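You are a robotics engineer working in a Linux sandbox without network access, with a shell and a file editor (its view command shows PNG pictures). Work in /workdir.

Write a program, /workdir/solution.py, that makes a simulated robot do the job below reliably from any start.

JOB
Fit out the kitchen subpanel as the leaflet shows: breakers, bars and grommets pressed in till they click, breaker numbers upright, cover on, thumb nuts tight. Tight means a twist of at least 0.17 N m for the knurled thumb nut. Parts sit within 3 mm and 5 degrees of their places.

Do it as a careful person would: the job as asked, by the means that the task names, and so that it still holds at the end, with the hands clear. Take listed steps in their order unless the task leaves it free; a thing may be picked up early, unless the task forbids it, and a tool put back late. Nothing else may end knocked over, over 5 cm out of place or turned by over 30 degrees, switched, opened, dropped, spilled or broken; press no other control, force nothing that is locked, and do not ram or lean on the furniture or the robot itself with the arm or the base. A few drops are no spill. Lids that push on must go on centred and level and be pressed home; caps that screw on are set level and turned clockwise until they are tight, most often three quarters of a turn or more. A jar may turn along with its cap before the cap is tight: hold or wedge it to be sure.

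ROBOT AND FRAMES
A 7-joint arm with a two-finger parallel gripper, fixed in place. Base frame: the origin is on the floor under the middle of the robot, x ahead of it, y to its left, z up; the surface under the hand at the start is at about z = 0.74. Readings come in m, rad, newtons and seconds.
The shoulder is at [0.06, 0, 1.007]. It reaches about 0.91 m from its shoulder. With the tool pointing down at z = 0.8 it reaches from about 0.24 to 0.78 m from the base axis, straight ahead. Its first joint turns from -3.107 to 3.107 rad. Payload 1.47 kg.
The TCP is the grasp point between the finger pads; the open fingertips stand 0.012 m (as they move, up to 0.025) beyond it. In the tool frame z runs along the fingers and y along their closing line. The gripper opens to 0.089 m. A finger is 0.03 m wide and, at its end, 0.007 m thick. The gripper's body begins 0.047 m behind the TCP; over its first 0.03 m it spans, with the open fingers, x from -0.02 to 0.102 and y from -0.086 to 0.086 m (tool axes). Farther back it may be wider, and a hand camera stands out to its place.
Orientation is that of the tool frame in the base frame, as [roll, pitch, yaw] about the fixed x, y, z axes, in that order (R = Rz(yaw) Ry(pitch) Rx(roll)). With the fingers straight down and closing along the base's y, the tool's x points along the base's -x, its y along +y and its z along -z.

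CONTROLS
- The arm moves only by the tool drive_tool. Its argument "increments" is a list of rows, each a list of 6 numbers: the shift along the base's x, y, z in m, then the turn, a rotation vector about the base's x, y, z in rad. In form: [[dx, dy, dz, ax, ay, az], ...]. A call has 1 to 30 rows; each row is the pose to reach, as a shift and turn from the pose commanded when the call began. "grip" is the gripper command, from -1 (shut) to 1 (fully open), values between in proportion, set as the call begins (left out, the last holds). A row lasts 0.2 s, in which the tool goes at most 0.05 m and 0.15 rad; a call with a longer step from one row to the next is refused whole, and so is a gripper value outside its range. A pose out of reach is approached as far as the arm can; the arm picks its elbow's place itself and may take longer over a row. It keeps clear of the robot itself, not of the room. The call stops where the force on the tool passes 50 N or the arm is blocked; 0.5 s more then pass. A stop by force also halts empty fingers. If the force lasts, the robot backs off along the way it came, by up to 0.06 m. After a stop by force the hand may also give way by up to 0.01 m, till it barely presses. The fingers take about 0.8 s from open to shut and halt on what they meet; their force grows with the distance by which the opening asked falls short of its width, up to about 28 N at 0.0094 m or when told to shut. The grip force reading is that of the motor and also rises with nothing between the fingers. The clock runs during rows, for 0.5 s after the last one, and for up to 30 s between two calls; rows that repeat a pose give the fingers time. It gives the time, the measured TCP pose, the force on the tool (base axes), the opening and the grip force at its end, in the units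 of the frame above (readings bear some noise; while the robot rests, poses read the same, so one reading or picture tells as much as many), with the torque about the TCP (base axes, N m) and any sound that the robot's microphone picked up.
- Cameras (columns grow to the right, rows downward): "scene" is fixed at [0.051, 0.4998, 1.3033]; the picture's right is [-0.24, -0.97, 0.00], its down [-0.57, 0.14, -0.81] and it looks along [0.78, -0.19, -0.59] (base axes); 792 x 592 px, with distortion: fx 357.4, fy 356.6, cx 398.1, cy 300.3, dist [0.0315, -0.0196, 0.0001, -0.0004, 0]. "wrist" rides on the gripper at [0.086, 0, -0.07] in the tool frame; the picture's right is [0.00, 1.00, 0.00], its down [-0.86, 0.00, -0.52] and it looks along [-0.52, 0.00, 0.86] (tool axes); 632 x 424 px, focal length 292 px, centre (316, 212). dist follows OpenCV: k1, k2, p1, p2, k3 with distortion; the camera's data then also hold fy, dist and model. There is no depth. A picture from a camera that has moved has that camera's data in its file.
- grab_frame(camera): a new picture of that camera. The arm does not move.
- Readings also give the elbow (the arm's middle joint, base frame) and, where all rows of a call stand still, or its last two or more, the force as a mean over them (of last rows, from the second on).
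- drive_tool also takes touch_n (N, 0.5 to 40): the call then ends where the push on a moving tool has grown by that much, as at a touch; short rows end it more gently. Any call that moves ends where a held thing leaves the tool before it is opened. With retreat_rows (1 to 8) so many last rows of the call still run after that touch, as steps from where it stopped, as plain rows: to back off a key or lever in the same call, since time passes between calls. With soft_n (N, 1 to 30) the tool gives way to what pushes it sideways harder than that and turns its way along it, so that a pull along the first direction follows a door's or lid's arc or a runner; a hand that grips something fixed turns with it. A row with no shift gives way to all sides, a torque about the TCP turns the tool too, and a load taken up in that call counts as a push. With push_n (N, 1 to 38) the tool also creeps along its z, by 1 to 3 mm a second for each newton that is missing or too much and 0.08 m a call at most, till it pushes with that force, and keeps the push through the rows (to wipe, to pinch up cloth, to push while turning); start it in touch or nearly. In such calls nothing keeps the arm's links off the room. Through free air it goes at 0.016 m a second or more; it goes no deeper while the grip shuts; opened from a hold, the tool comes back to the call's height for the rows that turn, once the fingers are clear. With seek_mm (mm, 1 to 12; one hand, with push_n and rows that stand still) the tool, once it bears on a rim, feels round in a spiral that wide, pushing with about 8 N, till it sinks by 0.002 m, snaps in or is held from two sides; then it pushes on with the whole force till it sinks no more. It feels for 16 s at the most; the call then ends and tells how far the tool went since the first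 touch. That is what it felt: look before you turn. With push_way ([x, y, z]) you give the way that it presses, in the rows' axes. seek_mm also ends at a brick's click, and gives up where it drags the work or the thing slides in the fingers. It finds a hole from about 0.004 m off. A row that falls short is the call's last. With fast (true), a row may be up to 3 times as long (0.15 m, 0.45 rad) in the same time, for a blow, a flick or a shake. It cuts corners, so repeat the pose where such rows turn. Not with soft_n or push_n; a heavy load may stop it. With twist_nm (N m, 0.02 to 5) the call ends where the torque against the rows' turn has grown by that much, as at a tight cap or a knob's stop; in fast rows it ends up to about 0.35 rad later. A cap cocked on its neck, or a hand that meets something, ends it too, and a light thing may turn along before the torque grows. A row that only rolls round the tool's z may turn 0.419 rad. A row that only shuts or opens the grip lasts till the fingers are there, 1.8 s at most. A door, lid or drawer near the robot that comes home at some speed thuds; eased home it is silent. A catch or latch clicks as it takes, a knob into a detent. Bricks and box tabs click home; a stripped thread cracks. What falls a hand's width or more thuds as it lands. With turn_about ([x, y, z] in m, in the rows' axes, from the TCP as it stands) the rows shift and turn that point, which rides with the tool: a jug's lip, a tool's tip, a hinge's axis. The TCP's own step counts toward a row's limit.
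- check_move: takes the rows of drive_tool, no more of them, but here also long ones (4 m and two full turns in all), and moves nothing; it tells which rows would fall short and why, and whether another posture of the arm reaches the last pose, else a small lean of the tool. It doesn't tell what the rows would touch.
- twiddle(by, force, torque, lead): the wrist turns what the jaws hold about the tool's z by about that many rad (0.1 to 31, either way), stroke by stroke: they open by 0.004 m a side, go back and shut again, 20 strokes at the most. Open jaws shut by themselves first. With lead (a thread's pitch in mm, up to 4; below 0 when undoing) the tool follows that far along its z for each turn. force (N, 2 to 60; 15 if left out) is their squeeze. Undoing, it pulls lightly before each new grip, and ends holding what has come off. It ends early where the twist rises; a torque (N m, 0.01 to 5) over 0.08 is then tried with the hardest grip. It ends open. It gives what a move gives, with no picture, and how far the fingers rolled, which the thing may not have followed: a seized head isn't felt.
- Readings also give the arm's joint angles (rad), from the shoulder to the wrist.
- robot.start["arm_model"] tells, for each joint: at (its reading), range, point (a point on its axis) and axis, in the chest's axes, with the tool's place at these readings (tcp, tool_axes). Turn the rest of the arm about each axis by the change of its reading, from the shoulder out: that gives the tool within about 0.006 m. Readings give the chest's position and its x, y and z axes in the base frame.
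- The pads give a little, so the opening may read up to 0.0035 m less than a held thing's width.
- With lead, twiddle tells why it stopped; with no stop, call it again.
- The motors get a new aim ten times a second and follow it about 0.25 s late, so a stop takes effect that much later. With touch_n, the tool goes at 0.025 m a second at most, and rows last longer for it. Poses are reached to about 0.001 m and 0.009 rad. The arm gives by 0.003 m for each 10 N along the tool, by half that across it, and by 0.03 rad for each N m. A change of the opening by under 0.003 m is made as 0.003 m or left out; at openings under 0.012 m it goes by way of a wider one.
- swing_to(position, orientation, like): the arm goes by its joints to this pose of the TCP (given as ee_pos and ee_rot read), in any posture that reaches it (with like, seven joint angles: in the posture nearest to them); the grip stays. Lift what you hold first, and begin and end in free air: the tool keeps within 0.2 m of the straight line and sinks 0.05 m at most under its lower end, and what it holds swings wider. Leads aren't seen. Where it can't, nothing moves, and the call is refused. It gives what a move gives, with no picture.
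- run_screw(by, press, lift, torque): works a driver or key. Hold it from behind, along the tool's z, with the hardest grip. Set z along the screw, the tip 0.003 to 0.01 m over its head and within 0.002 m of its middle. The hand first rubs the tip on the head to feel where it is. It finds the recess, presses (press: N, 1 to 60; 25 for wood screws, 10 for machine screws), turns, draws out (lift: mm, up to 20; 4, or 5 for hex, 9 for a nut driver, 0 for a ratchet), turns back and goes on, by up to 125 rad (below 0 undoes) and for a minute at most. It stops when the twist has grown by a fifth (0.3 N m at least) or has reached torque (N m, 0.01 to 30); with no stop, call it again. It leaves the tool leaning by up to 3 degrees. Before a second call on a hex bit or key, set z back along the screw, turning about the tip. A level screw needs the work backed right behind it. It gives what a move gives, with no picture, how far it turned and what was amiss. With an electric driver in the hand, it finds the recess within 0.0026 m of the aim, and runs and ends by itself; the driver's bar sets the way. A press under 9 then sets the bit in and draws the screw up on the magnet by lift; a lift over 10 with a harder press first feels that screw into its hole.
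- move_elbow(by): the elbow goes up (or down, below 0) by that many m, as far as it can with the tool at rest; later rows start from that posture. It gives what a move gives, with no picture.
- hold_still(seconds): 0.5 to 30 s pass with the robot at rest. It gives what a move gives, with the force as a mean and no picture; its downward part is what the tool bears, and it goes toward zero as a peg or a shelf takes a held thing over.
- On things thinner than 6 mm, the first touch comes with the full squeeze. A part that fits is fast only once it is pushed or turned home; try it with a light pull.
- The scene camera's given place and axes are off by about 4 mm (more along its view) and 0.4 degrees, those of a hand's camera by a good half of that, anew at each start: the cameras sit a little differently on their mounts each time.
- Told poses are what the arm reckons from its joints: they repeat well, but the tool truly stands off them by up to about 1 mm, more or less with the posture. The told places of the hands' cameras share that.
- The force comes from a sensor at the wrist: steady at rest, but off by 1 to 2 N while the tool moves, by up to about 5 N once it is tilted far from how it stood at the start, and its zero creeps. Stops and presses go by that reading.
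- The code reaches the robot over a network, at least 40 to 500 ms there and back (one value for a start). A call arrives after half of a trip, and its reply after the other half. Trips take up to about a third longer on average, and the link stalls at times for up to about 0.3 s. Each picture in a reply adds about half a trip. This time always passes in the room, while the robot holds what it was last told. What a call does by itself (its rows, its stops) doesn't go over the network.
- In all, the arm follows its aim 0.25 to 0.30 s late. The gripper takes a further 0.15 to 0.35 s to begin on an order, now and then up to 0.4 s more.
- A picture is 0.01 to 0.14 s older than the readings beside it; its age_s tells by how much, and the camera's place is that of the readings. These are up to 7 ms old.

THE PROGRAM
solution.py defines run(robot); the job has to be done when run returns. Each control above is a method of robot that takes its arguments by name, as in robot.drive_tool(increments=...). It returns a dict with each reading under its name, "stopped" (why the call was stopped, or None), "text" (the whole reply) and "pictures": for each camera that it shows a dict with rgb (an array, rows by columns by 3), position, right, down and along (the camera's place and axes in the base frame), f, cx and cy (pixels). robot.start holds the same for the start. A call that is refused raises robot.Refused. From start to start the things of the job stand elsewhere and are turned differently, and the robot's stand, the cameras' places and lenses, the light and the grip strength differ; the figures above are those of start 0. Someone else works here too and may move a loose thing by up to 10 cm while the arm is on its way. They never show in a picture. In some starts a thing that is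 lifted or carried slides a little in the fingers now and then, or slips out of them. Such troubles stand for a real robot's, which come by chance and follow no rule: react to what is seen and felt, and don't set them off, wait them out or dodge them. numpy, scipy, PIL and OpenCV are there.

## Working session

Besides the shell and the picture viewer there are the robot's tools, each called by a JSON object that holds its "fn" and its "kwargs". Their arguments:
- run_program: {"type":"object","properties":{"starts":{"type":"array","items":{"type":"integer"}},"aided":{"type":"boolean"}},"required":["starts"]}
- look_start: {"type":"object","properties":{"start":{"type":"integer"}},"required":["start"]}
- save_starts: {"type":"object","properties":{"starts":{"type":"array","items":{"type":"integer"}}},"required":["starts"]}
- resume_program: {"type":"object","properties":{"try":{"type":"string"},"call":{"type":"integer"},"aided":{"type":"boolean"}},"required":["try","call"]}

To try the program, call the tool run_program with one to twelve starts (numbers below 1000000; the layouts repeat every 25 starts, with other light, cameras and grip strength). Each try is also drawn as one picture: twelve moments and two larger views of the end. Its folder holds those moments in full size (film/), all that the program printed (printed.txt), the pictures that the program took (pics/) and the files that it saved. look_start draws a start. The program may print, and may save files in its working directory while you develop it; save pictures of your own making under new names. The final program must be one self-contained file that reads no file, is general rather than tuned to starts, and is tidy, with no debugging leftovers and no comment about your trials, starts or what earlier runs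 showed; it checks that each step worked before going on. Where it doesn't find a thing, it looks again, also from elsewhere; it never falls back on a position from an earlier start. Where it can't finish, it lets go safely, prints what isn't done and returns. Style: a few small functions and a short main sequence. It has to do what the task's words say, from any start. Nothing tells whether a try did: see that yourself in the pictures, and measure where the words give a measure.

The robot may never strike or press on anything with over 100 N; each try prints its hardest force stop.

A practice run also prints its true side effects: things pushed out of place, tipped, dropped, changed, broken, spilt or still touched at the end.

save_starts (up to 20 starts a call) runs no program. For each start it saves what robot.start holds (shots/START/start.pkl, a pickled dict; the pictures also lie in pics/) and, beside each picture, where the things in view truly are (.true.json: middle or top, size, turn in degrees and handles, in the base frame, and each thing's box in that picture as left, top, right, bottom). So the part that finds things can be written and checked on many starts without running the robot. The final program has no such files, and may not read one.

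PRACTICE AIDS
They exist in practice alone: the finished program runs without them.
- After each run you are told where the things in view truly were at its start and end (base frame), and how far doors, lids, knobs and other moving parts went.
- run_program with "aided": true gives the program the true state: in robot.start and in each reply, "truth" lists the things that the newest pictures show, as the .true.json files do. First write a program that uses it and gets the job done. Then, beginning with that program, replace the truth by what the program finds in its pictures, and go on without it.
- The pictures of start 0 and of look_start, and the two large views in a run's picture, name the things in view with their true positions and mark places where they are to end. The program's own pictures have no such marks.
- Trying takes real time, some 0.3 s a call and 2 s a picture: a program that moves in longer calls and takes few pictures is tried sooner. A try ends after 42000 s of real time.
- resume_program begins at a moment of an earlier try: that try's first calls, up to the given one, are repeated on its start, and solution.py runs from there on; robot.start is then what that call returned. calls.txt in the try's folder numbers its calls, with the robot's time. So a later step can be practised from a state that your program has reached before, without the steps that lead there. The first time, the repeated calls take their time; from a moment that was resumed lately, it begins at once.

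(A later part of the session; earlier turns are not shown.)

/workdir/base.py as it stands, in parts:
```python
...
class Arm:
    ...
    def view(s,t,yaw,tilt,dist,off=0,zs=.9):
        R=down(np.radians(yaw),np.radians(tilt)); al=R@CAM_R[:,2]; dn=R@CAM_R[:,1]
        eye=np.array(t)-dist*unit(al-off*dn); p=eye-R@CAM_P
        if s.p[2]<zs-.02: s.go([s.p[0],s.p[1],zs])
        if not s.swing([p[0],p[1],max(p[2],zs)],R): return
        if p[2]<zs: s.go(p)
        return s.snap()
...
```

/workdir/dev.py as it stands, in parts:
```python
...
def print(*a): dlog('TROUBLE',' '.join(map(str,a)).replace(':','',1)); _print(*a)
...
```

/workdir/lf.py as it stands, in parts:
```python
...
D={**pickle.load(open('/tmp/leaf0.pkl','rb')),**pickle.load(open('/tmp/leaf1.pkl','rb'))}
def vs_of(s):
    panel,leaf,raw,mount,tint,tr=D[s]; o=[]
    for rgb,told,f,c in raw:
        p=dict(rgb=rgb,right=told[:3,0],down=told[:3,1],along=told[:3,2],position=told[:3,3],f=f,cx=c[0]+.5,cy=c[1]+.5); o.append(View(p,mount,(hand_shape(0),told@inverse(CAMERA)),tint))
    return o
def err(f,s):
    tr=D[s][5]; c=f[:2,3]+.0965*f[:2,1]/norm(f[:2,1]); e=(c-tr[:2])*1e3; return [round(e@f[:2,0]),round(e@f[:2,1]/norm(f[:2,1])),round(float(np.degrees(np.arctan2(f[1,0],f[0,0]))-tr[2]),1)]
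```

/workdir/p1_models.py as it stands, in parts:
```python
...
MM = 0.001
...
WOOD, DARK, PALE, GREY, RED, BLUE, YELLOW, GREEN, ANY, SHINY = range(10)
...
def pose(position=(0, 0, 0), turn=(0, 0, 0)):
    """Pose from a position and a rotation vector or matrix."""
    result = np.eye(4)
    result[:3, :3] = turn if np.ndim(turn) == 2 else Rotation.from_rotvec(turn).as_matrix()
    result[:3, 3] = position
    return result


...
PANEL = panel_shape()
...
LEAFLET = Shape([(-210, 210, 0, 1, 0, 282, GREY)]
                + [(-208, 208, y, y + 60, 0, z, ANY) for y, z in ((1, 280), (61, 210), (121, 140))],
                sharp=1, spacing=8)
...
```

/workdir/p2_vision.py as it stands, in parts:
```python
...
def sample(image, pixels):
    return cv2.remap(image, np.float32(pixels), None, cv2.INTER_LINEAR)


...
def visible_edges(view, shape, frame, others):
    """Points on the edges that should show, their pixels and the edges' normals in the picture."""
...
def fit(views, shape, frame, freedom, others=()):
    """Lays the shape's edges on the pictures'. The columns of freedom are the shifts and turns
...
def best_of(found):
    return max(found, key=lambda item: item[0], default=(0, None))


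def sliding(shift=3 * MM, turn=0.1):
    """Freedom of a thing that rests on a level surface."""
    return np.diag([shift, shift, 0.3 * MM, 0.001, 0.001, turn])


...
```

```bash
cd /workdir && cat p5_plan.py
```

```text
# ---------------------------------------------------------------- choosing grips and places

HOVER, SLACK = 0.08, 13 * MM
LEANS = np.radians([0, 15, -15, 30, -30, 42, -42, 53, -53, 63, -63])
TURNING_LEANS = np.radians([27, 35, 45, 55, 63])
# How far the fingertips may be beside the middle of a block, and beyond it.
HOLDS = np.array([(0, 10), (7, 10), (-7, 10), (0, 2), (12, 2), (-12, 2), (24, 2), (-24, 2)]) * MM


@dataclass
class Move:
    """A grip (the tool's pose in the part's frame), and the joint angles over it and over the goal.
    The hand comes down along the part's axis `up`."""
    part: Part
    up: np.ndarray
    grip: np.ndarray
    width: float
    cost: float
    start: np.ndarray
    goal: np.ndarray = None
    end: np.ndarray = None
    final: bool = False


def grip_poses(tips, closing, back, width):
    """The tool's poses, with its camera on either side, when `back` points from the tips to the wrist."""
    return [pose(tips + back * reach_of_tips(width), np.column_stack([np.cross(back, y), y, -back]))
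            for y in (closing, -closing)]


def headroom(shape, grips, width, up):
    """How far the hand's body stays over the surface that the shape rests on."""
    return (apply(grips, hand_shape(width).corners[8:].reshape(-1, 3)) @ up).min(1) - (shape.bounds @ up).min()


def grips_on(block, closing, up, target, width, overhang):
    """Grips on a block, with their costs, that lean towards the target or else to either side.
    The fingers may stand out by the overhang on the side that is to be turned down."""
    turning = up @ target == 0
    across = target if turning else np.cross(closing, up)
    for lean, (aside, beyond) in itertools.product(*((TURNING_LEANS, HOLDS[:1]) if turning else (LEANS, HOLDS))):
        back = np.cos(lean) * up + np.sin(lean) * across
        tips = block.mean(0) - beyond * back + aside * across
        for floor, room in ((up, 2.5 * MM), (target, 2.5 * MM - overhang)):
            lowest = tips @ floor - 15 * MM * abs(np.cross(closing, back) @ floor)
            tips = tips + floor * max(0, (block @ floor).min() + room - lowest)
        if turning or abs((tips - block.mean(0)) @ across) < np.ptp(block, axis=0) @ np.abs(across) / 2 - MM:
            for grip in grip_poses(tips, closing, back, width):
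                yield grip, 0.0 if turning else abs(lean) + 40 * (abs(aside) + 10 * MM - beyond)


def grips_for(part, up, target):
    """(width, grips, costs) for taking the part from one axis up to another, or the same one. If it is
    only to be shifted, it may be taken askew. A nut is only held if the pads cover the middle of its wheel."""
    nut = part.shape is NUT
    round_ = nut and up[2] != 0
    skews = np.radians([0] if up @ target == 0 else range(-40, 50, 5) if round_ else [0, 15, -15, 30, -30])
    for (rank, block), axis, skew in itertools.product(enumerate(part.handles), np.eye(3), skews):
        closing, sides = Rotation.from_rotvec(up * skew).apply(axis), block[1] - block[0]
        width = sides @ (axis if round_ else np.abs(closing))
        if axis @ up or axis @ target or width > 0.078 or (not round_ and width < (1 + abs(skew) / 3) * sides @ axis):
            continue
        grips, costs = map(np.array, zip(*grips_on(block, closing, up, target, width, 6 * MM * nut)))
        room = np.minimum(*(headroom(part.shape, grips, width, side) for side in (up, target)))
        costs += 0 if round_ else 60 * part.shape.size * abs(skew)
        if nut:
            fits = apply(inverse(grips), NUT.centres[:1])[:, 0, 2] < reach_of_tips(width) - MM
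        else:
            fits = clearance(hand_shape(width + MM), grips, [(part.shape, np.eye(4))])[0] > 0.4 * MM
        if (keep := fits & (room > 8 * MM)).any():
            yield width, grips[keep], costs[keep] + 0.3 * rank + 0.02 / room[keep]


def next_up(up):
    """The axis to turn upward next, on the way to standing upright."""
    return Y if up[2] < 0 else Z


def onward_grips(part, up):
    """The grips that fit an upright part, or turn any other one."""
    if up[2] > 0:
        grips = np.array(grip_poses(part.tips, Y, Z, part.width))
        return [(part.width, part.shape.twins @ grips[0] if part.shape is NUT else grips, 0)]
    return list(grips_for(part, up, next_up(up)))


def rate(bench, tools, width, others, margin, way=Z):
    """For tool poses: their cost (infinite if out of reach or not clear) and the joint angles over them.
    With no width, the fingers stay shut."""
    wider, widest = (min(width + SLACK, WIDEST), WIDEST) if width else (0, 0)
    raised, gaps = pose(HOVER * way) @ tools, np.full(len(tools), 30 * MM)
    for opening, height in ((wider, 0), (width, 0), (wider, 0.02), (wider, 0.045), (widest, HOVER)):
        if (free := gaps > margin).any():
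            gaps[free] = np.minimum(gaps[free], clearance(hand_shape(opening), pose(height * way) @ tools[free], others).min(0))
    costs, joints = np.full(len(tools), np.inf), np.zeros((len(tools), 7))
    free = np.flatnonzero(gaps > margin)
    if len(free):
        low, reached = bench.arm.solve(tools[free])
        joints[free], also = bench.arm.solve(raised[free], low)
        good = reached & also & (np.abs(joints[free] - low).max(1) < 0.6)
        good &= bench.arm.gaps(low, [], others + [(LOW_LAYER, bench.panel)]).min(0) > 10 * MM
        strain = np.maximum(0.35 - np.minimum(low - bench.arm.limits[:, 0], bench.arm.limits[:, 1] - low), 0).sum(1)
        strain += 3 * np.maximum(0.7 - low[:, 3], 0) + 0.4 * np.abs(low[:, 4])
        strain += sum(1.5 * (np.abs(joints[free] - shunned).max(1) < 0.2) for shunned in bench.shunned)
        costs[free] = np.where(good, strain + 0.012 / (gaps[free] + MM), np.inf)
    return costs, joints


def ease(bench, frames, grips, others, margin):
    """For poses of a part, the cost of the best of the grips on it."""
    costs = np.full(len(frames), np.inf)
    for width, poses, extra in grips if len(frames) else ():
        rates = rate(bench, (frames[:, None] @ poses).reshape(-1, 4, 4), width, others, margin)[0]
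        costs = np.minimum(costs, (rates.reshape(len(frames), -1) + extra).min(1))
    return costs


def pickings(bench, part, up, grips, margin):
    """The best few ways to take the part by one of the grips."""
    moves, others = [], bench.obstacles(part) + [(BENCH_TOP, moved(bench.panel, (0.5 * MM - margin) * Z))] * int(part.astray)
    for width, poses, extra in grips:
        costs, joints = rate(bench, part.frame @ poses, width, others, margin, part.frame[:3, :3] @ up)
        costs += extra + 0.15 * np.abs(joints - bench.arm.joints).max(1)
        moves += [Move(part, up, grip, width, cost, start)
                  for grip, cost, start in zip(poses, costs, joints) if cost < np.inf]
    return sorted(moves, key=lambda move: move.cost)[:4]


def free_spots(bench, others):
    """A few places on the bench that are roomy and within easy reach."""
    xs = np.r_[np.arange(-0.5, -0.43, 0.02), np.arange(-0.3, 0.43, 0.02)]
    places = apply(bench.panel, grid(xs, np.arange(-0.09, 0.25, 0.02), [0]))
    room = np.full(len(places), 0.1)
    for shape, frame in others:
        apart = np.abs(apply(inverse(frame), places + 10 * MM * Z)[:, None] - shape.centres) - shape.halves
        room = np.minimum(room, norm(np.maximum(apart, 0)).min(1))
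    distance = norm((places - bench.arm.points[0])[:, :2])
    merit, spots = room - 0.45 * np.maximum(np.abs(distance - 0.5) - 0.1, 0), []
    for _ in range(8):
        spots.append(places[merit.argmax()])
        merit[norm(places - spots[-1]) < 0.06] = -1
    return spots


def find_spot(bench, move, up):
    """Gives the move a goal on the bench, with that axis up, from which the part can be taken on."""
    part, others = move.part, bench.obstacles(move.part)
    goals = np.array([part.shape.resting(up, place, yaw) for place in free_spots(bench, others)
                      for yaw in np.arange(12) * np.pi / 6])
    for margin in (8 * MM, 4 * MM):
        costs, joints = rate(bench, goals @ move.grip, move.width, others, margin)
        costs[clearance(part.shape, goals, others).min(0) < 2 * margin] = np.inf
        costs += 0.15 * np.abs(joints - move.start).max(1) + norm(goals[:, :3, 3] - part.middle)
        best = np.argsort(costs)[:min(24, np.isfinite(costs).sum())]
        onward = ease(bench, goals[best], onward_grips(part, up), others, margin)
        if np.isfinite(onward).any():
            k = best[np.argmin(costs[best] + onward)]
            move.goal, move.end = goals[k], joints[k]
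            return move


def find_seat(bench, move):
    """Gives the move its goal in the panel."""
    goals = bench.panel @ move.part.seat @ move.part.shape.twins
    tools = goals @ move.grip
    joints, good = bench.arm.solve(pose(HOVER * Z) @ tools)
    costs = np.abs(joints[:, 6]) + 0.1 * np.abs(joints - move.start).max(1) + 99 * ~good
    if good.any():
        move.goal, move.end, move.final = goals[costs.argmin()], joints[costs.argmin()], True
        return move


def plan_shift(bench, part, margin=2 * MM):
    """A move that puts the part, about as it lies, on a better spot."""
    for up in upward(part.frame):
        for move in pickings(bench, part, up, grips_for(part, up, up), margin):
            if find_spot(bench, move, up):
                return move


def plan_onward(bench, part, margin):
    """A move that turns the part upright, or that takes an upright one into the panel."""
    up = upward(part.frame)[0]
    for move in pickings(bench, part, up, onward_grips(part, up), margin):
        if find_seat(bench, move) if up[2] > 0 else find_spot(bench, move, next_up(up)):
            return move


def plan(bench, part):
    """The part's next move, with as much room round the fingers as can be had. One that lies astray is first laid flat."""
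    for planner, margin in ((plan_onward, 6), (plan_onward, 3), (plan_shift, 3), (plan_shift, 1.5),
                            (plan_onward, 1), (plan_shift, 0.5)):
        if planner is plan_shift or not (part.astray and len(part.handles)):
            if move := planner(bench, part, margin * MM):
                return move


def plan_room(bench, part):
    """A move that takes a loose neighbour away from the part."""
    others = [other for other in bench.loose_parts() if other is not part and not other.lost]
    for other in sorted(others, key=lambda other: norm(other.middle - part.middle)):
        if norm(other.middle - part.middle) < 0.12 and (move := plan_shift(bench, other)):
            return move
    raise Trouble("there is no way to take it")


def pushing_poses(part, way):
    """Tool poses in which the shut fingertips stand low behind the part, their costs and their gaps to it."""
    corners = apply(part.frame, part.shape.corners).reshape(-1, 3)
    options = grid(np.arange(4) * np.pi / 2, np.radians([0, 20, 35, 50]), np.arange(8) * np.pi / 4,
                   np.array([10, 22, 34]) * MM, [3 * MM, min(15 * MM, np.ptp(corners[:, 2]) - 3 * MM)])
    rolls, leans, sides, gaps, heights = options.T
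    tools = np.array([pose(turn=lean * pose(turn=Z * side)[:3, 0]) @ pointing_down(np.arctan2(way[1], way[0]) + roll, 0)
                      for roll, lean, side in options[:, :3]])
    tips = part.middle + (((corners - part.middle) @ way).min() - gaps[:, None]) * way
    tools[:, :3, 3] = tips - reach_of_tips(0) * tools[:, :3, 2]
    tools[:, 2, 3] += corners[:, 2].min() + heights - apply(tools, hand_shape(0).corners.reshape(-1, 3))[..., 2].min(1)
    return tools, leans + np.abs(np.cos(rolls)) / 2 + 80 * heights, gaps - 10 * MM


def plan_push(bench, part):
    """(joint angles, tool pose, stroke) to push a part that cannot be taken to where it can, or None."""
    others, up = bench.obstacles(part), upward(part.frame)[0]
    strokes = np.array([length * (bench.panel @ pose(turn=Z * angle))[:3, 0] for length, angle in grid([0.03, 0.06, 0.11, 0.18], np.arange(12) * np.pi / 6)])
    slid = np.array([[moved(part.frame, share * stroke + MM * Z) for stroke in strokes] for share in np.linspace(0.15, 1, 7)])
    clear = (clearance(part.shape, slid.reshape(-1, 4, 4), others).min(0).reshape(7, -1) > 0).all(0)
    clear &= apply(inverse(bench.panel), part.middle + strokes)[:, 1] > -0.13
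    grips = [(width, poses[::5], costs[::5]) for width, poses, costs in grips_for(part, up, up)]
    costs = ease(bench, slid[-1, clear], grips, others, 3 * MM) + 30 * norm(strokes[clear])
    for stroke in strokes[clear][np.argsort(costs)][:np.isfinite(costs).sum()]:
        way = stroke / norm(stroke)
        tools, costs, idle = pushing_poses(part, way)
        strokes, ends = stroke + idle[:, None] * way, tools.copy()
        ends[:, :3, 3] += strokes
        start, joints = rate(bench, tools, 0, bench.obstacles(), 2 * MM)
        costs += start + rate(bench, ends, 0, others, 2 * MM)[0]
        if np.isfinite(costs).any():
            return joints[costs.argmin()], tools[costs.argmin()], strokes[costs.argmin()]
```

```bash
cd /workdir && cat p6_job.py p7_main.py; cat lf.py; cat t35.py; cat t33.py; cat ed.py
```

```text
# ---------------------------------------------------------------- handling parts

TIGHT, PITCH = 0.24, 1 * MM
# Shifts (x, y) to try, one after the other, when a part lands on the rim of its place.
NUDGES = MM * np.array([(0, 0), (0.7, 0), (-0.7, 0), (1.4, 0), (-1.4, 0), (0.3, 0.9), (-0.3, -0.9),
                        (1, -0.9), (-1, 0.9), (2.2, 0), (-2.2, 0), (0, 1.8), (0, -1.8),
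                        (1.2, 1.8), (-1.2, -1.8), (-1.2, 1.8), (1.2, -1.8), (0, 3), (0, -3)])


def sight(bench, part):
    """Fixes the part's pose from close by. The cover is sought widely, as its long edges also fit when it has slid."""
    view, others, shape = bench.snap(), bench.things(part), part.shape
    score, frame = confirm([view], shape, part.frame, others, floating(MM, 0.03) if part.astray else sliding())
    score += 0.1 if part.astray else 0.03
    if shape is COVER or not part.astray:
        fresh = recognise(view, shape, bench.level(part, part.middle), 0.115 if shape is COVER else 0.015, others)
        if fresh[0] > score:
            (score, frame), part.astray = fresh, False
    if score < FAINT:
        part.lost = True
        raise Trouble("it is not where it was")
    part.frame = fit([view], shape, frame, floating(2 * MM, 0.02), others)[1] if shape is COVER else frame


def approach(bench, move, planner):
    """Brings the open hand over the part, looks, and gives the move to make from there."""
    for _ in range(3):
        bench.travel(move.start)
        bench.arm.jaws(WIDEST)
        sight(bench, move.part)
        move = planner(bench, move.part)
        if not move:
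            raise Trouble("there is no room for the fingers")
        if np.abs(move.start - bench.arm.joints).max() < 0.15:
            return move
    bench.travel(move.start)
    return move


def pick(bench, move):
    """Grips the part and lifts it; carefully, if it lies where it may be caught."""
    arm, part, tool = bench.arm, move.part, move.part.frame @ move.grip
    left = arm.lower(tool, 6, up=part.frame[:3, :3] @ move.up, grip=grip_value(move.width + SLACK))
    if left > (6 if part.astray else 3) * MM:
        part.lost = True
        raise Trouble("something is in the way of the fingers")
    arm.jaws(0)
    least = 0.8 * move.width - 2 * MM if move.final else min(move.width - 5 * MM, 9 * MM)
    if not arm.holding or not least < arm.opening < move.width + SLACK * (1 if part.astray else 0.4):
        part.lost = True
        raise Trouble("the grip missed")
    if arm.rise(HOVER + 0.01, **({"touch_n": 18} if part.astray else {})) and arm.holding:
        arm.lower(tool, 3)
        part.lost = True
        raise Trouble("it is caught")
    bench.held, bench.grip = part, move.grip
    bench.check_hold()


def gauge(bench):
    """Fixes how the part sits in the fingers, and gives the view."""
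    view, shape = bench.snap(), bench.held.shape
    tool = view.told @ inverse(CAMERA)
    frame, axes = tool @ inverse(bench.grip), np.kron(np.eye(2), tool[:3, :3])
    if shape is NUT:
        axes *= [1, 1, 0.3, 0, 0, 0]
    firm = fit([view], shape, frame, axes * [1.2 * MM, 0.5 * MM, 0.6 * MM, 0.003, 0.012, 0.005])
    score, slid = fit([view], shape, frame, axes * [3 * MM, 0.5 * MM, 4 * MM, 0.003, 0.09, 0.005])
    bench.grip = inverse(best_of([firm, (score - 0.04, slid)])[1]) @ tool
    return view


def carry(bench, move):
    """Takes the part over its goal, and gives the view from there."""
    bench.travel(move.end)
    bench.arm.follow([bench.arm.aim])
    bench.check_hold()
    return gauge(bench)


def let_go(bench, frame, slack):
    """Opens the fingers on a part that rests at the frame, and draws them clear."""
    bench.held.frame, bench.held.astray, bench.held = frame, False, None
    bench.arm.jaws(bench.arm.opening + slack)
    bench.arm.rise(HOVER)


def set_down(bench, frame):
    """Stands the held part on the bench. Unless it meets the bench as expected, it has to be found anew."""
    part = bench.held
    left = bench.arm.lower(moved(frame @ bench.grip, -10 * MM * Z), 3, 16 * MM)
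    bench.check_hold()
    part.lost = part.astray or abs(left - 10 * MM) > 4 * MM
    let_go(bench, frame, SLACK)


def enter(bench, seat):
    """Lowers the held part into its place, feeling round if it lands on the rim and pushing on if it
    rubs part way in. Gives the tool's pose for the seat."""
    arm, part = bench.arm, bench.held
    pace = MM if part.shape is COVER else 2 * MM
    for x, y in NUDGES:
        goal = seat @ pose((x, y, 0)) @ bench.grip
        left = arm.lower(moved(goal, -2 * MM * Z), 3, part.entry + 8 * MM, pace) - 2 * MM
        if part.depth <= left < part.entry - 2 * MM and part.shape is not COVER:
            left = arm.lower(moved(goal, -4 * MM * Z), 9, part.entry + 8 * MM, pace) - 4 * MM
        bench.check_hold()
        if left < part.depth:
            return goal
        arm.rise(4 * MM)
    raise Trouble("it does not go into its place")


def press_home(arm):
    """Pushes down till the part clicks, aiming a little inward since the arm springs outward."""
    inward = np.r_[(arm.points[0] - arm.tool[:3, 3])[:2], 0]
    for force in (22, 32, 40):
        if "snap" not in arm.sounds:
            arm.follow(steps(arm.aim, moved(arm.aim, 0.036 * (0.15 * inward / norm(inward) - Z)), 1.5 * MM), touch_n=force)
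    if "snap" not in arm.sounds:
        raise Trouble("it did not click")


def tighten(bench, goal):
    """Screws the held nut down its stud, with the hand set true over it after every two turns."""
    arm = bench.arm
    height = arm.lower(moved(goal, -2 * MM * Z), 6, 0.03, MM) - 2 * MM
    if height < 4 * MM:
        raise Trouble("it does not take the thread")
    for _ in range(8):
        reply = arm.call("twiddle", by=4 * np.pi, force=20, torque=TIGHT, lead=PITCH / MM)
        arm.aim = arm.tool
        height -= PITCH * float(reply.get("fingers rolled", 0)) / (2 * np.pi)
        if "twist" in (reply["stopped"] or "") and height < 5 * MM:
            return
        if arm.holding:
            arm.jaws(arm.opening + SLACK)
        roll = offset(goal, arm.tool)[5]
        arm.follow([moved(goal, max(height, 0) * Z, roll * Z)] * 2)
    raise Trouble("it does not come tight")


def insert(bench, move, view):
    arm, part = bench.arm, bench.held
    others = bench.things()[1:] + [(part.shape, arm.tool @ inverse(bench.grip))]
    score, panel = fit([view], PANEL, bench.panel, np.diag([0.7 * MM, 0.7 * MM, 0.4 * MM, 0.001, 0.001, 0.002]), others)
    seat, arm.sounds = panel @ inverse(bench.panel) @ move.goal, ""
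    if part.shape is NUT:
        tighten(bench, enter(bench, seat))
    elif part.shape is COVER:
        goal = enter(bench, seat)
        arm.lower(moved(goal, -6 * MM * Z), 10, 0.03, MM)
    else:
        enter(bench, seat)
        press_home(arm)
    let_go(bench, move.goal, 7 * MM)
    part.fitted = True


def back_off(bench, move):
    """Draws the hand clear after a failed move, and puts back what it still holds."""
    arm = bench.arm
    if not bench.held and arm.opening > 5 * MM and move.part.lost:
        arm.jaws(arm.opening + SLACK)
    arm.rise(HOVER)
    if bench.held:
        bench.check_hold()
        bench.travel(move.start)
        set_down(bench, move.part.frame)


def handle(bench, move):
    """Takes a part and fits it or sets it down. Should the part need another move, that will differ."""
    bench.shunned += [move.start, move.end]
    try:
        pick(bench, move)
        view = carry(bench, move)
        if move.final:
            insert(bench, move, view)
        else:
            set_down(bench, move.goal)
    except Trouble:
        back_off(bench, move)
        raise


def push(bench, part, start, tool, stroke):
    """Slides the part along with the shut fingers."""
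    arm = bench.arm
    arm.jaws(0)
    bench.travel(start)
    part.lost = True
    bench.shunned.append(start)
    if arm.lower(tool, 4) < 3 * MM:
        arm.follow(steps(tool, moved(tool, stroke), 5 * MM), touch_n=10)
    arm.rise(HOVER)


def advance(bench, part):
    """Does one thing that brings the part nearer to being fitted."""
    if move := plan(bench, part):
        handle(bench, approach(bench, move, plan))
    elif stroke := plan_push(bench, part):
        push(bench, part, *stroke)
    else:
        handle(bench, approach(bench, plan_room(bench, part), plan_shift))


def install(bench, part):
    """Works on the part till it is fitted, or till so many tries in a row have failed that more will not help."""
    bench.shunned, failures = [], 0
    for _ in range(25):
        try:
            if part.lost or failures:
                bench.find(part)
            advance(bench, part)
            failures = 0
        except Trouble as trouble:
            print(f"{part.name}: {trouble}")
            failures += 1
        if part.fitted:
            return bench.record_panel()
        if bench.held or failures == 8:
            break
    raise Trouble(f"the {part.name} could not be fitted")


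def withdraw(bench):
    """Rests what is still in the fingers on whatever lies under it, and lifts the empty hand away."""
    if bench.held:
        bench.arm.lower(moved(bench.arm.aim, -0.3 * Z), 3)
        let_go(bench, bench.arm.tool @ inverse(bench.grip), SLACK)
    bench.arm.rise(0.03)


def run(robot):
    bench = Bench(robot)
    try:
        bench.get_bearings()
        for part in bench.parts:
            install(bench, part)
    except Trouble as trouble:
        print(f"Stopping: {trouble}. Not done: {', '.join(part.name for part in bench.loose_parts()) or 'nothing'}.")
        with contextlib.suppress(Trouble):
            withdraw(bench)
from fv import *
D={**pickle.load(open('/tmp/leaf0.pkl','rb')),**pickle.load(open('/tmp/leaf1.pkl','rb'))}
def vs_of(s):
    panel,leaf,raw,mount,tint,tr=D[s]; o=[]
    for rgb,told,f,c in raw:
        p=dict(rgb=rgb,right=told[:3,0],down=told[:3,1],along=told[:3,2],position=told[:3,3],f=f,cx=c[0]+.5,cy=c[1]+.5); o.append(View(p,mount,(hand_shape(0),told@inverse(CAMERA)),tint))
    return o
def err(f,s):
    tr=D[s][5]; c=f[:2,3]+.0965*f[:2,1]/norm(f[:2,1]); e=(c-tr[:2])*1e3; return [round(e@f[:2,0]),round(e@f[:2,1]/norm(f[:2,1])),round(float(np.degrees(np.arctan2(f[1,0],f[0,0]))-tr[2]),1)]
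from lf import *
import copy
def outl(v):
    o=copy.copy(v); o.rgb=np.ascontiguousarray(100+100*v.maps[...,[WOOD]*3]); return o
for s in list(D)[int(sys.argv[1])::2]:
    vs=vs_of(s); panel,leaf,*_=D[s]; oth=[(PANEL,panel)]; os_=[outl(v) for v in vs]; R=[]
    for views in (os_[:1],os_):
      for tilt in (0,.02):
        r=[]
        for dx in (-.012,.0,.012):
            f=leaf@pose((dx,0,0),-X*tilt); f[2,3]=panel[2,3]; r.append(fit(views,LEAFLET,f,sliding(6*MM,.02),oth))
        R.append([err(f,s)[0] for _,f in r]+[err(r[1][1],s)[1]])
    print(s,err(leaf,s),R,flush=True)
from fv import *
import copy
print([t for t in truth(3) if 'leaflet' in t['name']][:1])
TR={100:(.85,.157,-94),101:(.606,.504,-39),102:(.786,.365,-86),103:(.476,.648,-48),104:(.877,.122,-89),105:(.522,.565,-46),106:(.504,.581,-44),107:(.48,.678,-42),108:(.736,.132,-92),109:(.529,.544,-42),110:(.838,.232,-84),111:(.487,.689,-50),
 131:(.504,.581,-44),156:(.504,.581,-44),112:(.769,.205,-90),113:(.689,-.508,-129),114:(.456,.626,-51),115:(.741,.029,-92),116:(.767,.271,-88),117:(.397,.662,-43),118:(.517,.679,-43),120:(.844,.152,-78),121:(.553,.617,-45)}
Bench.take_stock=lambda s,v:setattr(s,'vs',v)
D={}
for s in list(TR)[int(sys.argv[1])::2]:
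    try: b,d=fbench(f'01[89]_start{s}')
    except Exception as e: print(s,'fail',e); continue
    if b.leaflet is None: print(s,'none'); continue
    D[s]=(b.panel,b.leaflet,[(v.rgb.astype(np.uint8),v.told,v.focal,v.centre) for v in b.vs],b.mount,b.tint,TR[s])
pickle.dump(D,open(f'/tmp/leaf{sys.argv[1]}.pkl','wb'))
def sub(f,a,b):
    s=open(f).read(); assert s.count(a)==1,(f,a,s.count(a)); open(f,'w').write(s.replace(a,b))
def between(f,a,b,new):
    s=open(f).read(); i=s.index(a); j=s.index(b,i+1) if b else len(s); open(f,'w').write(s[:i]+new+s[j:])
```

```bash
cd /workdir && export OMP_NUM_THREADS=1 OPENBLAS_NUM_THREADS=1 && cat fv.py && cat > t36.py <<'E'
from lf import *
ims=[]
for s in (131,156,106,101):
    vs=vs_of(s); panel,leaf,*_=D[s]
    v=vs[0]; im=v.rgb.astype(np.uint8).copy()
    p,px,n=visible_edges(v,LEAFLET,leaf,[(PANEL,panel)])
    for q in px: cv2.circle(im,(int(q[0]),int(q[1])),1,(255,0,0),-1)
    w=np.uint8(127+127*v.maps[...,WOOD]); ims.append(np.hstack([im,np.dstack([w]*3)]))
    print(s,err(leaf,s))
cv2.imwrite('v/a.png',cv2.resize(np.vstack(ims)[...,::-1],None,fx=.8,fy=.8))
E
python3 t36.py
```

```text
# views and bench state from a run without dev log
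from lib import *
def fviews(d,mount=np.eye(4),only=None,opening=0,tint=None):
    V={}
    for f in sorted(glob.glob(d+'/pics/*_wrist.png')):
        n=int(f.split('/')[-1].split('_')[0])
        if n==0 or (only is not None and n not in only): continue
        p=json.load(open(f[:-3]+'json')); p['rgb']=cv2.imread(f)[:,:,::-1]
        v=View(p,mount,None,tint); V[n]=View(p,mount,(hand_shape(opening),v.told@inverse(CAMERA)),tint)
    return V
def fbench(run,k=7):
    d=glob.glob('runs/'+run)[0]; s=int(d.split('start')[1]); ids=sorted(int(f.split('/')[-1].split('_')[0]) for f in glob.glob(d+'/pics/*_wrist.png'))[1:k+1]
    b=Bench(Fake(start_of(s))); v=fviews(d,only=ids[:1])[ids[0]]; b.tint=tones(v.rgb)[1][1:]; vs=list(fviews(d,only=ids,tint=b.tint).values())
    b.panel=glimpse_panel(v)[1]; frames=[moved(b.panel,turn=Z*yaw) for yaw in np.radians(np.arange(-9,10,3))]
    b.panel=best_of(confirm([v],PANEL,f,(),sliding(5*MM,.03)) for _,f in match(v,PANEL,frames,.06,())[:3])[1]
    b.find_leaflet(vs[0]); b.panel,b.mount=calibrate(vs,b.panel)
    for v in vs: v.mount(b.mount)
    b.take_stock(vs); return b,d
def fit_upto(b,n):
    for p in b.parts[:n]: p.frame,p.lost,p.fitted=b.panel@p.seat,False,True
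loc=lambda b,f:None if f is None else (((inverse(b.panel)@f)[:3,3]*1e3).round(1).tolist(),Rotation.from_matrix((inverse(b.panel)@f)[:3,:3]).as_euler('zxy',degrees=True).round().tolist())
131 [-12, 0, 0.6]Traceback (most recent call last):
  File "/workdir/t36.py", line 4, in <module>
    vs=vs_of(s); panel,leaf,*_=D[s]
  File "/workdir/lf.py", line 4, in vs_of
    panel,leaf,raw,mount,tint,tr=D[s]; o=[]
                                 ~^^^
KeyError: 156
```

View /workdir/v/a.png

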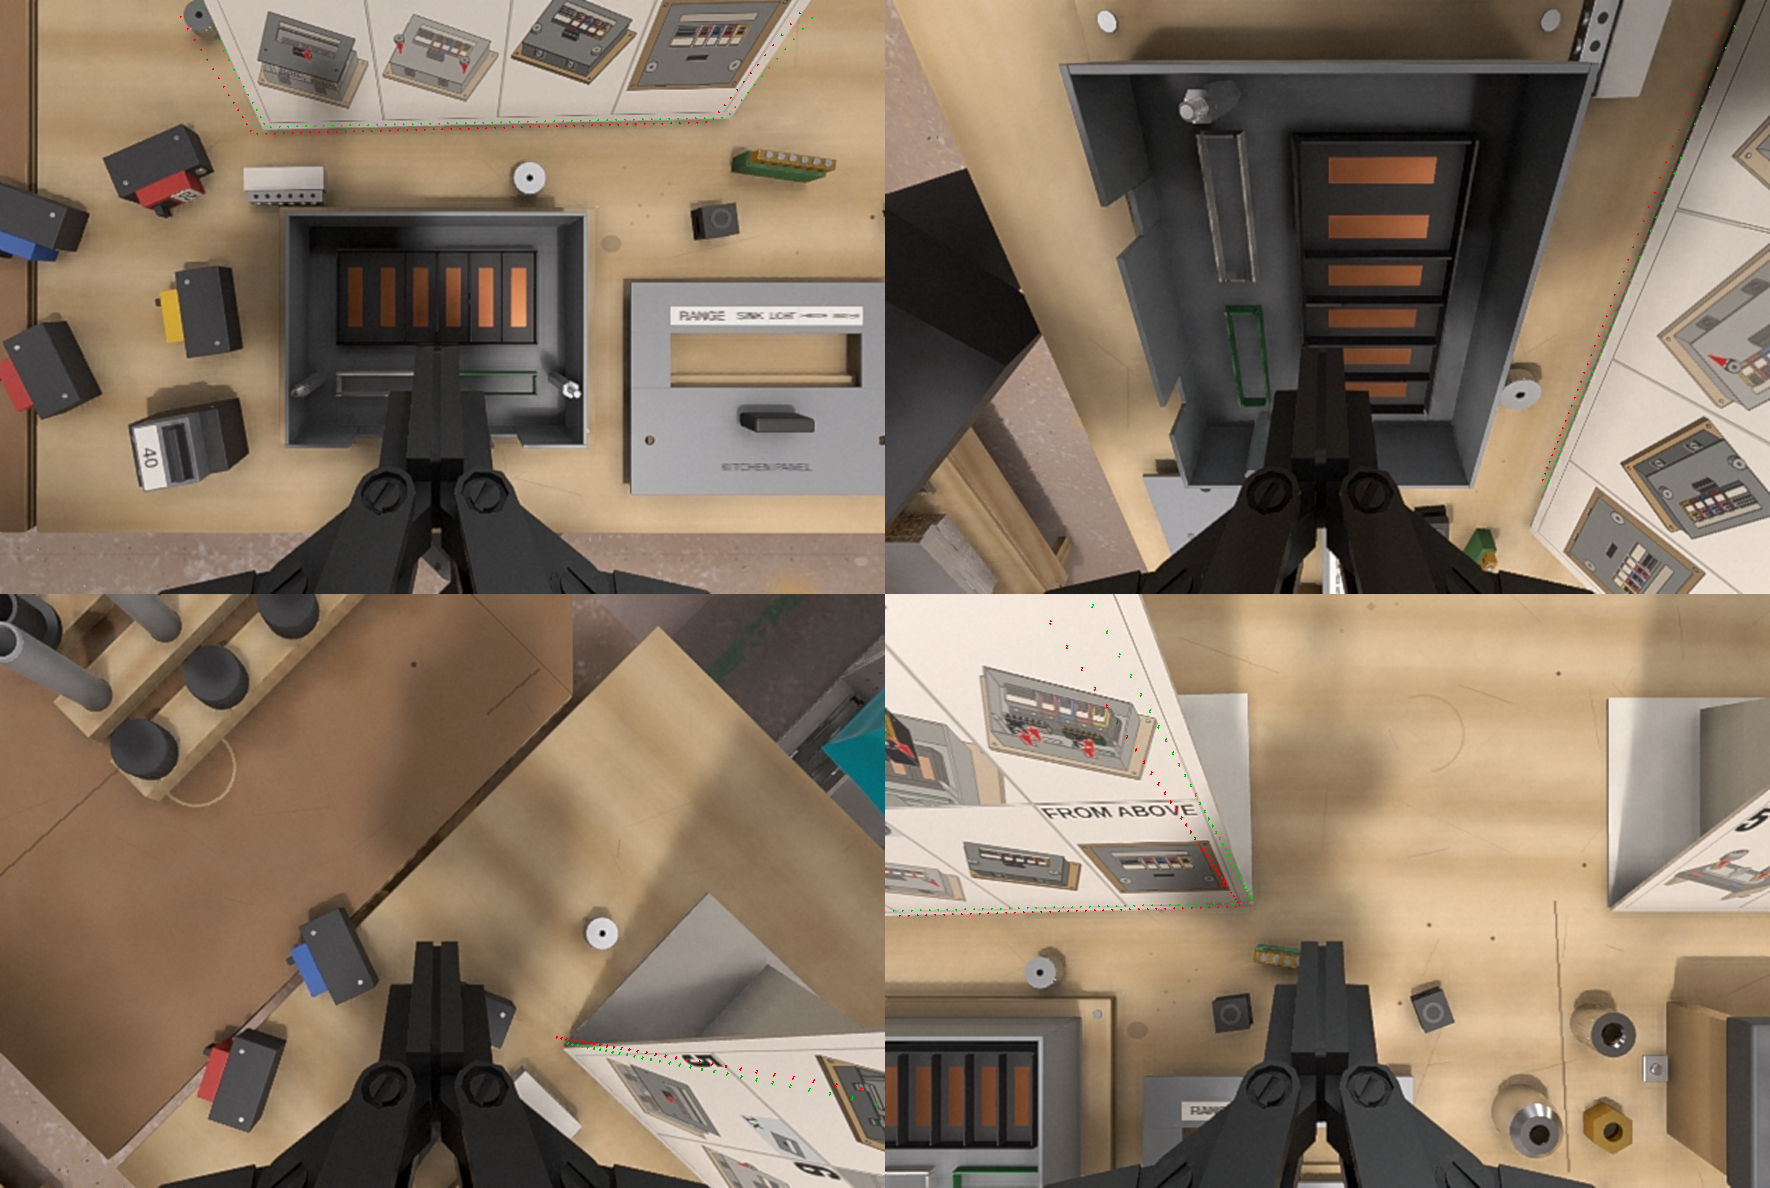

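```bash
cd /workdir && export OMP_NUM_THREADS=1 OPENBLAS_NUM_THREADS=1 && cat > t37.py <<'E'
from lf import *
import copy,time
def outl(v):
    o=copy.copy(v); o.rgb=np.ascontiguousarray(100+100*v.maps[...,[WOOD]*3]); return o
for s in list(D)[int(sys.argv[1])::2]:
    vs=vs_of(s); panel,leaf,*_=D[s]; oth=[(PANEL,panel)]; os_=[outl(v) for v in vs]; R=[]
    for views in (os_[:1],os_):
        r=[]; t=time.time()
        for dx in (-.02,-.01,.0,.01,.02):
            f=leaf@pose((dx,0,0),-X*.02); f[2,3]=panel[2,3]; r.append(fit(views,LEAFLET,f,sliding(6*MM,.02),oth))
        R.append((err(best_of(r)[1],s),[(err(f,s)[0],round(sc,2)) for sc,f in r],round(time.time()-t,1)))
    print(s,err(leaf,s),*R,flush=True)
E
(python3 t37.py 0 > /tmp/a0 & python3 t37.py 1 > /tmp/a1; wait); cat /tmp/a0 /tmp/a1 | sed 's/np.float64//g'
```

```text
100 [-1, 2, 0.1] ([-2, 3, 0.0], [(-25, (0.67)), (-2, (0.71)), (-2, (0.7)), (-2, (0.71)), (23, (0.63))], 0.0) ([-1, 5, 0.2], [(-6, (0.37)), (-4, (0.37)), (-1, (0.37)), (-2, (0.36)), (7, (0.37))], 0.2)
104 [-1, 0, 0.7] ([-2, 1, 0.5], [(-17, (0.62)), (-3, (0.65)), (-2, (0.66)), (-2, (0.65)), (18, (0.58))], 0.0) ([-2, 1, 0.5], [(-15, (0.43)), (-1, (0.43)), (-1, (0.42)), (-2, (0.44)), (14, (0.4))], 0.2)
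108 [0, 4, -0.5] ([1, 3, -0.6], [(-23, (0.63)), (1, (0.68)), (1, (0.68)), (1, (0.68)), (22, (0.62))], 0.0) ([0, 3, -0.7], [(-20, (0.38)), (-10, (0.4)), (0, (0.41)), (1, (0.4)), (10, (0.38))], 0.2)
131 [-12, 0, 0.6] ([2, 2, 0.5], [(-27, (0.58)), (-8, (0.62)), (1, (0.62)), (2, (0.63)), (2, (0.62))], 0.0) ([0, 4, 0.3], [(-28, (0.42)), (-2, (0.47)), (-1, (0.47)), (0, (0.48)), (0, (0.48))], 0.3)
114 [-18, 1, 0.4] ([-14, 3, 0.2], [(-34, (0.61)), (-25, (0.64)), (-14, (0.66)), (0, (0.63)), (1, (0.64))], 0.1) ([0, 3, 0.3], [(-36, (0.38)), (-11, (0.42)), (0, (0.48)), (-1, (0.48)), (0, (0.5))], 0.2)
118 [1, 2, -0.3] ([1, 4, -0.3], [(-23, (0.62)), (1, (0.69)), (1, (0.7)), (1, (0.69)), (21, (0.64))], 0.0) ([10, 4, -0.3], [(1, (0.47)), (1, (0.47)), (1, (0.48)), (1, (0.47)), (10, (0.49))], 0.2)
101 [-1, 3, 0.7] ([0, 2, 0.4], [(-26, (0.62)), (0, (0.72)), (0, (0.72)), (0, (0.72)), (11, (0.67))], 0.0) ([1, 1, 0.4], [(-23, (0.43)), (1, (0.47)), (1, (0.49)), (1, (0.5)), (12, (0.45))], 0.2)
105 [-3, 1, -0.2] ([-1, 1, -0.1], [(-15, (0.64)), (-4, (0.63)), (-2, (0.64)), (-1, (0.64)), (15, (0.61))], 0.1) ([-3, 2, -0.1], [(-10, (0.5)), (-2, (0.52)), (-3, (0.53)), (-3, (0.52)), (8, (0.51))], 0.4)
109 [-4, 2, -0.5] ([0, 3, -0.5], [(-28, (0.61)), (0, (0.64)), (0, (0.65)), (0, (0.65)), (14, (0.6))], 0.0) ([0, 5, -0.6], [(-21, (0.5)), (-2, (0.57)), (-2, (0.57)), (0, (0.57)), (1, (0.56))], 0.2)
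113 [-16, 2, -0.2] ([1, 2, -0.2], [(-28, (0.62)), (-25, (0.62)), (-15, (0.63)), (1, (0.71)), (1, (0.71))], 0.0) ([0, 3, -0.4], [(-33, (0.39)), (-22, (0.41)), (0, (0.44)), (0, (0.47)), (0, (0.46))], 0.2)
117 [13, 1, 0.4] ([-2, 2, 0.3], [(-2, (0.62)), (-2, (0.62)), (10, (0.59)), (18, (0.57)), (27, (0.55))], 0.0) ([-1, 3, 0.4], [(-1, (0.51)), (-1, (0.5)), (-1, (0.51)), (23, (0.4)), (24, (0.41))], 0.2)
102 [0, 5, 0.6] ([1, 3, 0.3], [(-22, (0.63)), (0, (0.68)), (0, (0.68)), (1, (0.68)), (23, (0.62))], 0.0) ([3, 3, 0.4], [(-7, (0.43)), (3, (0.47)), (3, (0.47)), (3, (0.47)), (1, (0.46))], 0.2)
106 [0, 7, 0.5] ([2, 2, 0.5], [(-27, (0.61)), (1, (0.66)), (2, (0.66)), (2, (0.66)), (23, (0.6))], 0.0) ([0, 2, 0.3], [(-25, (0.44)), (-8, (0.46)), (-1, (0.47)), (0, (0.49)), (-1, (0.48))], 0.2)
110 [2, 2, -0.1] ([2, 3, -0.2], [(-22, (0.61)), (2, (0.68)), (2, (0.68)), (2, (0.68)), (23, (0.62))], 0.0) ([-5, 3, -0.1], [(-11, (0.39)), (-5, (0.42)), (-5, (0.41)), (1, (0.4)), (22, (0.34))], 0.2)
112 [1, -1, 0.4] ([1, 2, 0.4], [(-15, (0.62)), (0, (0.63)), (0, (0.64)), (1, (0.64)), (7, (0.63))], 0.0) ([0, 4, 0.4], [(-12, (0.39)), (0, (0.42)), (2, (0.41)), (3, (0.4)), (8, (0.4))], 0.2)
116 [-1, 4, 0.1] ([-3, 3, 0.1], [(-16, (0.62)), (-3, (0.65)), (-2, (0.64)), (-3, (0.65)), (20, (0.6))], 0.0) ([-4, 3, 0.3], [(-4, (0.51)), (-4, (0.5)), (-4, (0.51)), (-4, (0.51)), (6, (0.49))], 0.2)
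121 [1, 2, -0.2] ([0, 2, -0.1], [(-27, (0.63)), (-1, (0.69)), (0, (0.69)), (0, (0.7)), (20, (0.63))], 0.0) ([0, 3, -0.3], [(-11, (0.4)), (0, (0.45)), (0, (0.44)), (0, (0.45)), (11, (0.43))], 0.2)
103 [3, 0, -0.3] ([-2, 3, -0.4], [(-14, (0.67)), (-2, (0.68)), (-1, (0.68)), (-1, (0.68)), (24, (0.62))], 0.0) ([-3, 4, -0.4], [(-1, (0.48)), (-1, (0.49)), (-1, (0.49)), (-3, (0.49)), (21, (0.42))], 0.2)
107 [-1, 3, -0.1] ([1, 3, -0.3], [(-15, (0.6)), (1, (0.65)), (1, (0.65)), (1, (0.65)), (1, (0.64))], 0.0) ([-8, 3, -0.3], [(-11, (0.45)), (-9, (0.45)), (-8, (0.47)), (-1, (0.44)), (17, (0.4))], 0.2)
111 [2, 2, 0.4] ([-15, 3, 0.4], [(-15, (0.65)), (-2, (0.65)), (-1, (0.65)), (-1, (0.65)), (22, (0.6))], 0.0) ([-4, 4, 0.5], [(-4, (0.43)), (-4, (0.43)), (-4, (0.43)), (-3, (0.43)), (22, (0.38))], 0.2)
115 [0, 7, 0.5] ([-1, 5, 0.2], [(-9, (0.68)), (-1, (0.7)), (-1, (0.7)), (-1, (0.7)), (0, (0.7))], 0.0) ([0, 6, 0.2], [(-7, (0.58)), (0, (0.59)), (0, (0.59)), (0, (0.59)), (8, (0.57))], 0.2)
120 [2, 2, -0.6] ([2, 2, -0.4], [(-28, (0.62)), (2, (0.71)), (1, (0.71)), (2, (0.71)), (11, (0.71))], 0.0) ([-4, 4, -0.4], [(-6, (0.43)), (-5, (0.45)), (-4, (0.45)), (3, (0.43)), (-3, (0.44))], 0.2)
```

```bash
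cd /workdir && export OMP_NUM_THREADS=1 OPENBLAS_NUM_THREADS=1 && cat > t38.py <<'E'
from lf import *
import copy,time
def outline(view,frame,others):
    points,pixels,normals=visible_edges(view,LEAFLET,frame,others)
    normals=normals*np.sign(((pixels-pixels.mean(0))*normals).sum(1))[:,None]
    return sum(s*sample(np.ascontiguousarray(view.maps[...,WOOD]),(pixels+s*k*normals)[None]).mean() for s in(-1,1) for k in (1,2.5,4))
for s in list(D)[int(sys.argv[1])::2]:
    vs=vs_of(s); panel,leaf,*_=D[s]; oth=[(PANEL,panel)]; R=[]
    f0=leaf@pose((0,0,0),-X*.02); f0[2,3]=panel[2,3]
    fs=[f0@pose(x*MM*X) for x in range(-26,27,2)]
    r=[(outline(vs[0],f,oth),f) for f in fs]
    print(s,err(leaf,s),err(best_of(r)[1],s),np.round([a for a,_ in r][::2],1),flush=True)
E
(python3 t38.py 0 > /tmp/a0 & python3 t38.py 1 > /tmp/a1; wait); cat /tmp/a0 /tmp/a1 | sed 's/np.float64//g'
```

```text
100 [-1, 2, 0.1] [-3, 2, 0.1] [3.6 3.6 3.  3.  3.4 3.9 4.4 4.2 3.6 3.4 3.4 3.3 3.2 3.2]
104 [-1, 0, 0.7] [-1, 0, 0.7] [3.5 3.2 2.7 2.9 3.2 3.8 4.2 4.1 3.8 3.3 3.2 3.1 3.2 3.2]
108 [0, 4, -0.5] [0, 4, -0.5] [3.9 4.1 3.8 3.5 3.7 4.1 4.8 5.  4.4 3.9 3.8 3.7 3.8 3.8]
131 [-12, 0, 0.6] [2, 0, 0.6] [1.8 1.9 2.3 2.3 1.8 1.6 1.9 2.4 2.6 2.7 2.9 2.7 2.2 2. ]
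114 [-18, 1, 0.4] [0, 1, 0.4] [2.8 2.8 2.7 2.7 3.  3.4 2.8 2.2 2.5 3.1 3.7 3.9 3.8 3.5]
118 [1, 2, -0.3] [1, 2, -0.3] [3.1 3.1 2.7 2.8 2.9 3.4 3.9 3.9 3.2 3.  2.9 2.9 2.9 3. ]
101 [-1, 3, 0.7] [1, 3, 0.7] [3.2 3.3 3.2 3.1 3.2 3.5 4.1 4.5 3.6 3.1 2.9 2.9 3.1 3.1]
105 [-3, 1, -0.2] [-3, 1, -0.2] [3.6 3.8 3.1 3.  3.3 3.9 4.4 4.4 4.1 3.6 3.4 3.2 3.3 3.3]
109 [-4, 2, -0.5] [-2, 2, -0.5] [3.4 3.7 3.4 2.9 3.1 3.5 4.  4.4 4.2 3.6 3.4 3.4 3.2 3.3]
113 [-16, 2, -0.2] [0, 2, -0.2] [3.2 3.2 3.2 3.3 3.4 3.4 3.2 3.2 3.4 3.7 4.2 4.6 3.5 3.1]
117 [13, 1, 0.4] [-3, 1, 0.4] [2.9 3.3 4.  4.1 3.8 3.6 3.5 3.3 3.  3.  3.  3.  3.  2.9]
102 [0, 5, 0.6] [0, 5, 0.6] [2.7 2.9 2.7 2.4 2.6 3.  3.6 3.7 3.  2.6 2.6 2.5 2.6 2.6]
106 [0, 7, 0.5] [0, 7, 0.5] [0.7 1.  0.8 0.4 0.3 0.9 1.6 1.7 1.  0.8 0.6 0.7 0.7 0.7]
110 [2, 2, -0.1] [2, 2, -0.1] [3.6 3.6 3.3 3.4 3.6 3.9 4.5 4.6 4.2 3.7 3.6 3.5 3.6 3.5]
112 [1, -1, 0.4] [-1, -1, 0.4] [2.1 1.5 1.5 1.8 2.2 2.5 2.7 2.6 2.5 2.1 1.9 1.8 1.9 1.9]
116 [-1, 4, 0.1] [-1, 4, 0.1] [3.4 3.5 3.  2.6 3.1 3.5 4.3 4.1 3.6 3.2 3.1 3.  3.1 3.1]
121 [1, 2, -0.2] [1, 2, -0.2] [3.7 3.4 3.1 3.3 3.5 4.  4.5 4.3 3.6 3.5 3.4 3.4 3.5 3.4]
103 [3, 0, -0.3] [-1, 0, -0.3] [2.5 1.9 1.8 2.2 2.6 3.1 3.1 2.7 2.4 2.3 2.2 2.2 2.3 2.3]
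107 [-1, 3, -0.1] [1, 3, -0.1] [3.8 4.  3.6 3.3 3.5 3.9 4.5 4.9 4.6 4.  3.7 3.6 3.6 3.7]
111 [2, 2, 0.4] [-2, 2, 0.4] [3.  2.3 2.3 2.6 3.2 3.7 3.6 3.1 2.8 2.7 2.6 2.6 2.7 2.6]
115 [0, 7, 0.5] [0, 7, 0.5] [2.8 3.  2.8 2.5 2.6 3.  3.6 3.5 3.  2.7 2.6 2.6 2.7 2.7]
120 [2, 2, -0.6] [2, 2, -0.6] [3.8 3.9 3.9 4.  4.  4.3 5.1 4.9 4.1 4.  3.9 3.9 4.  3.9]
```

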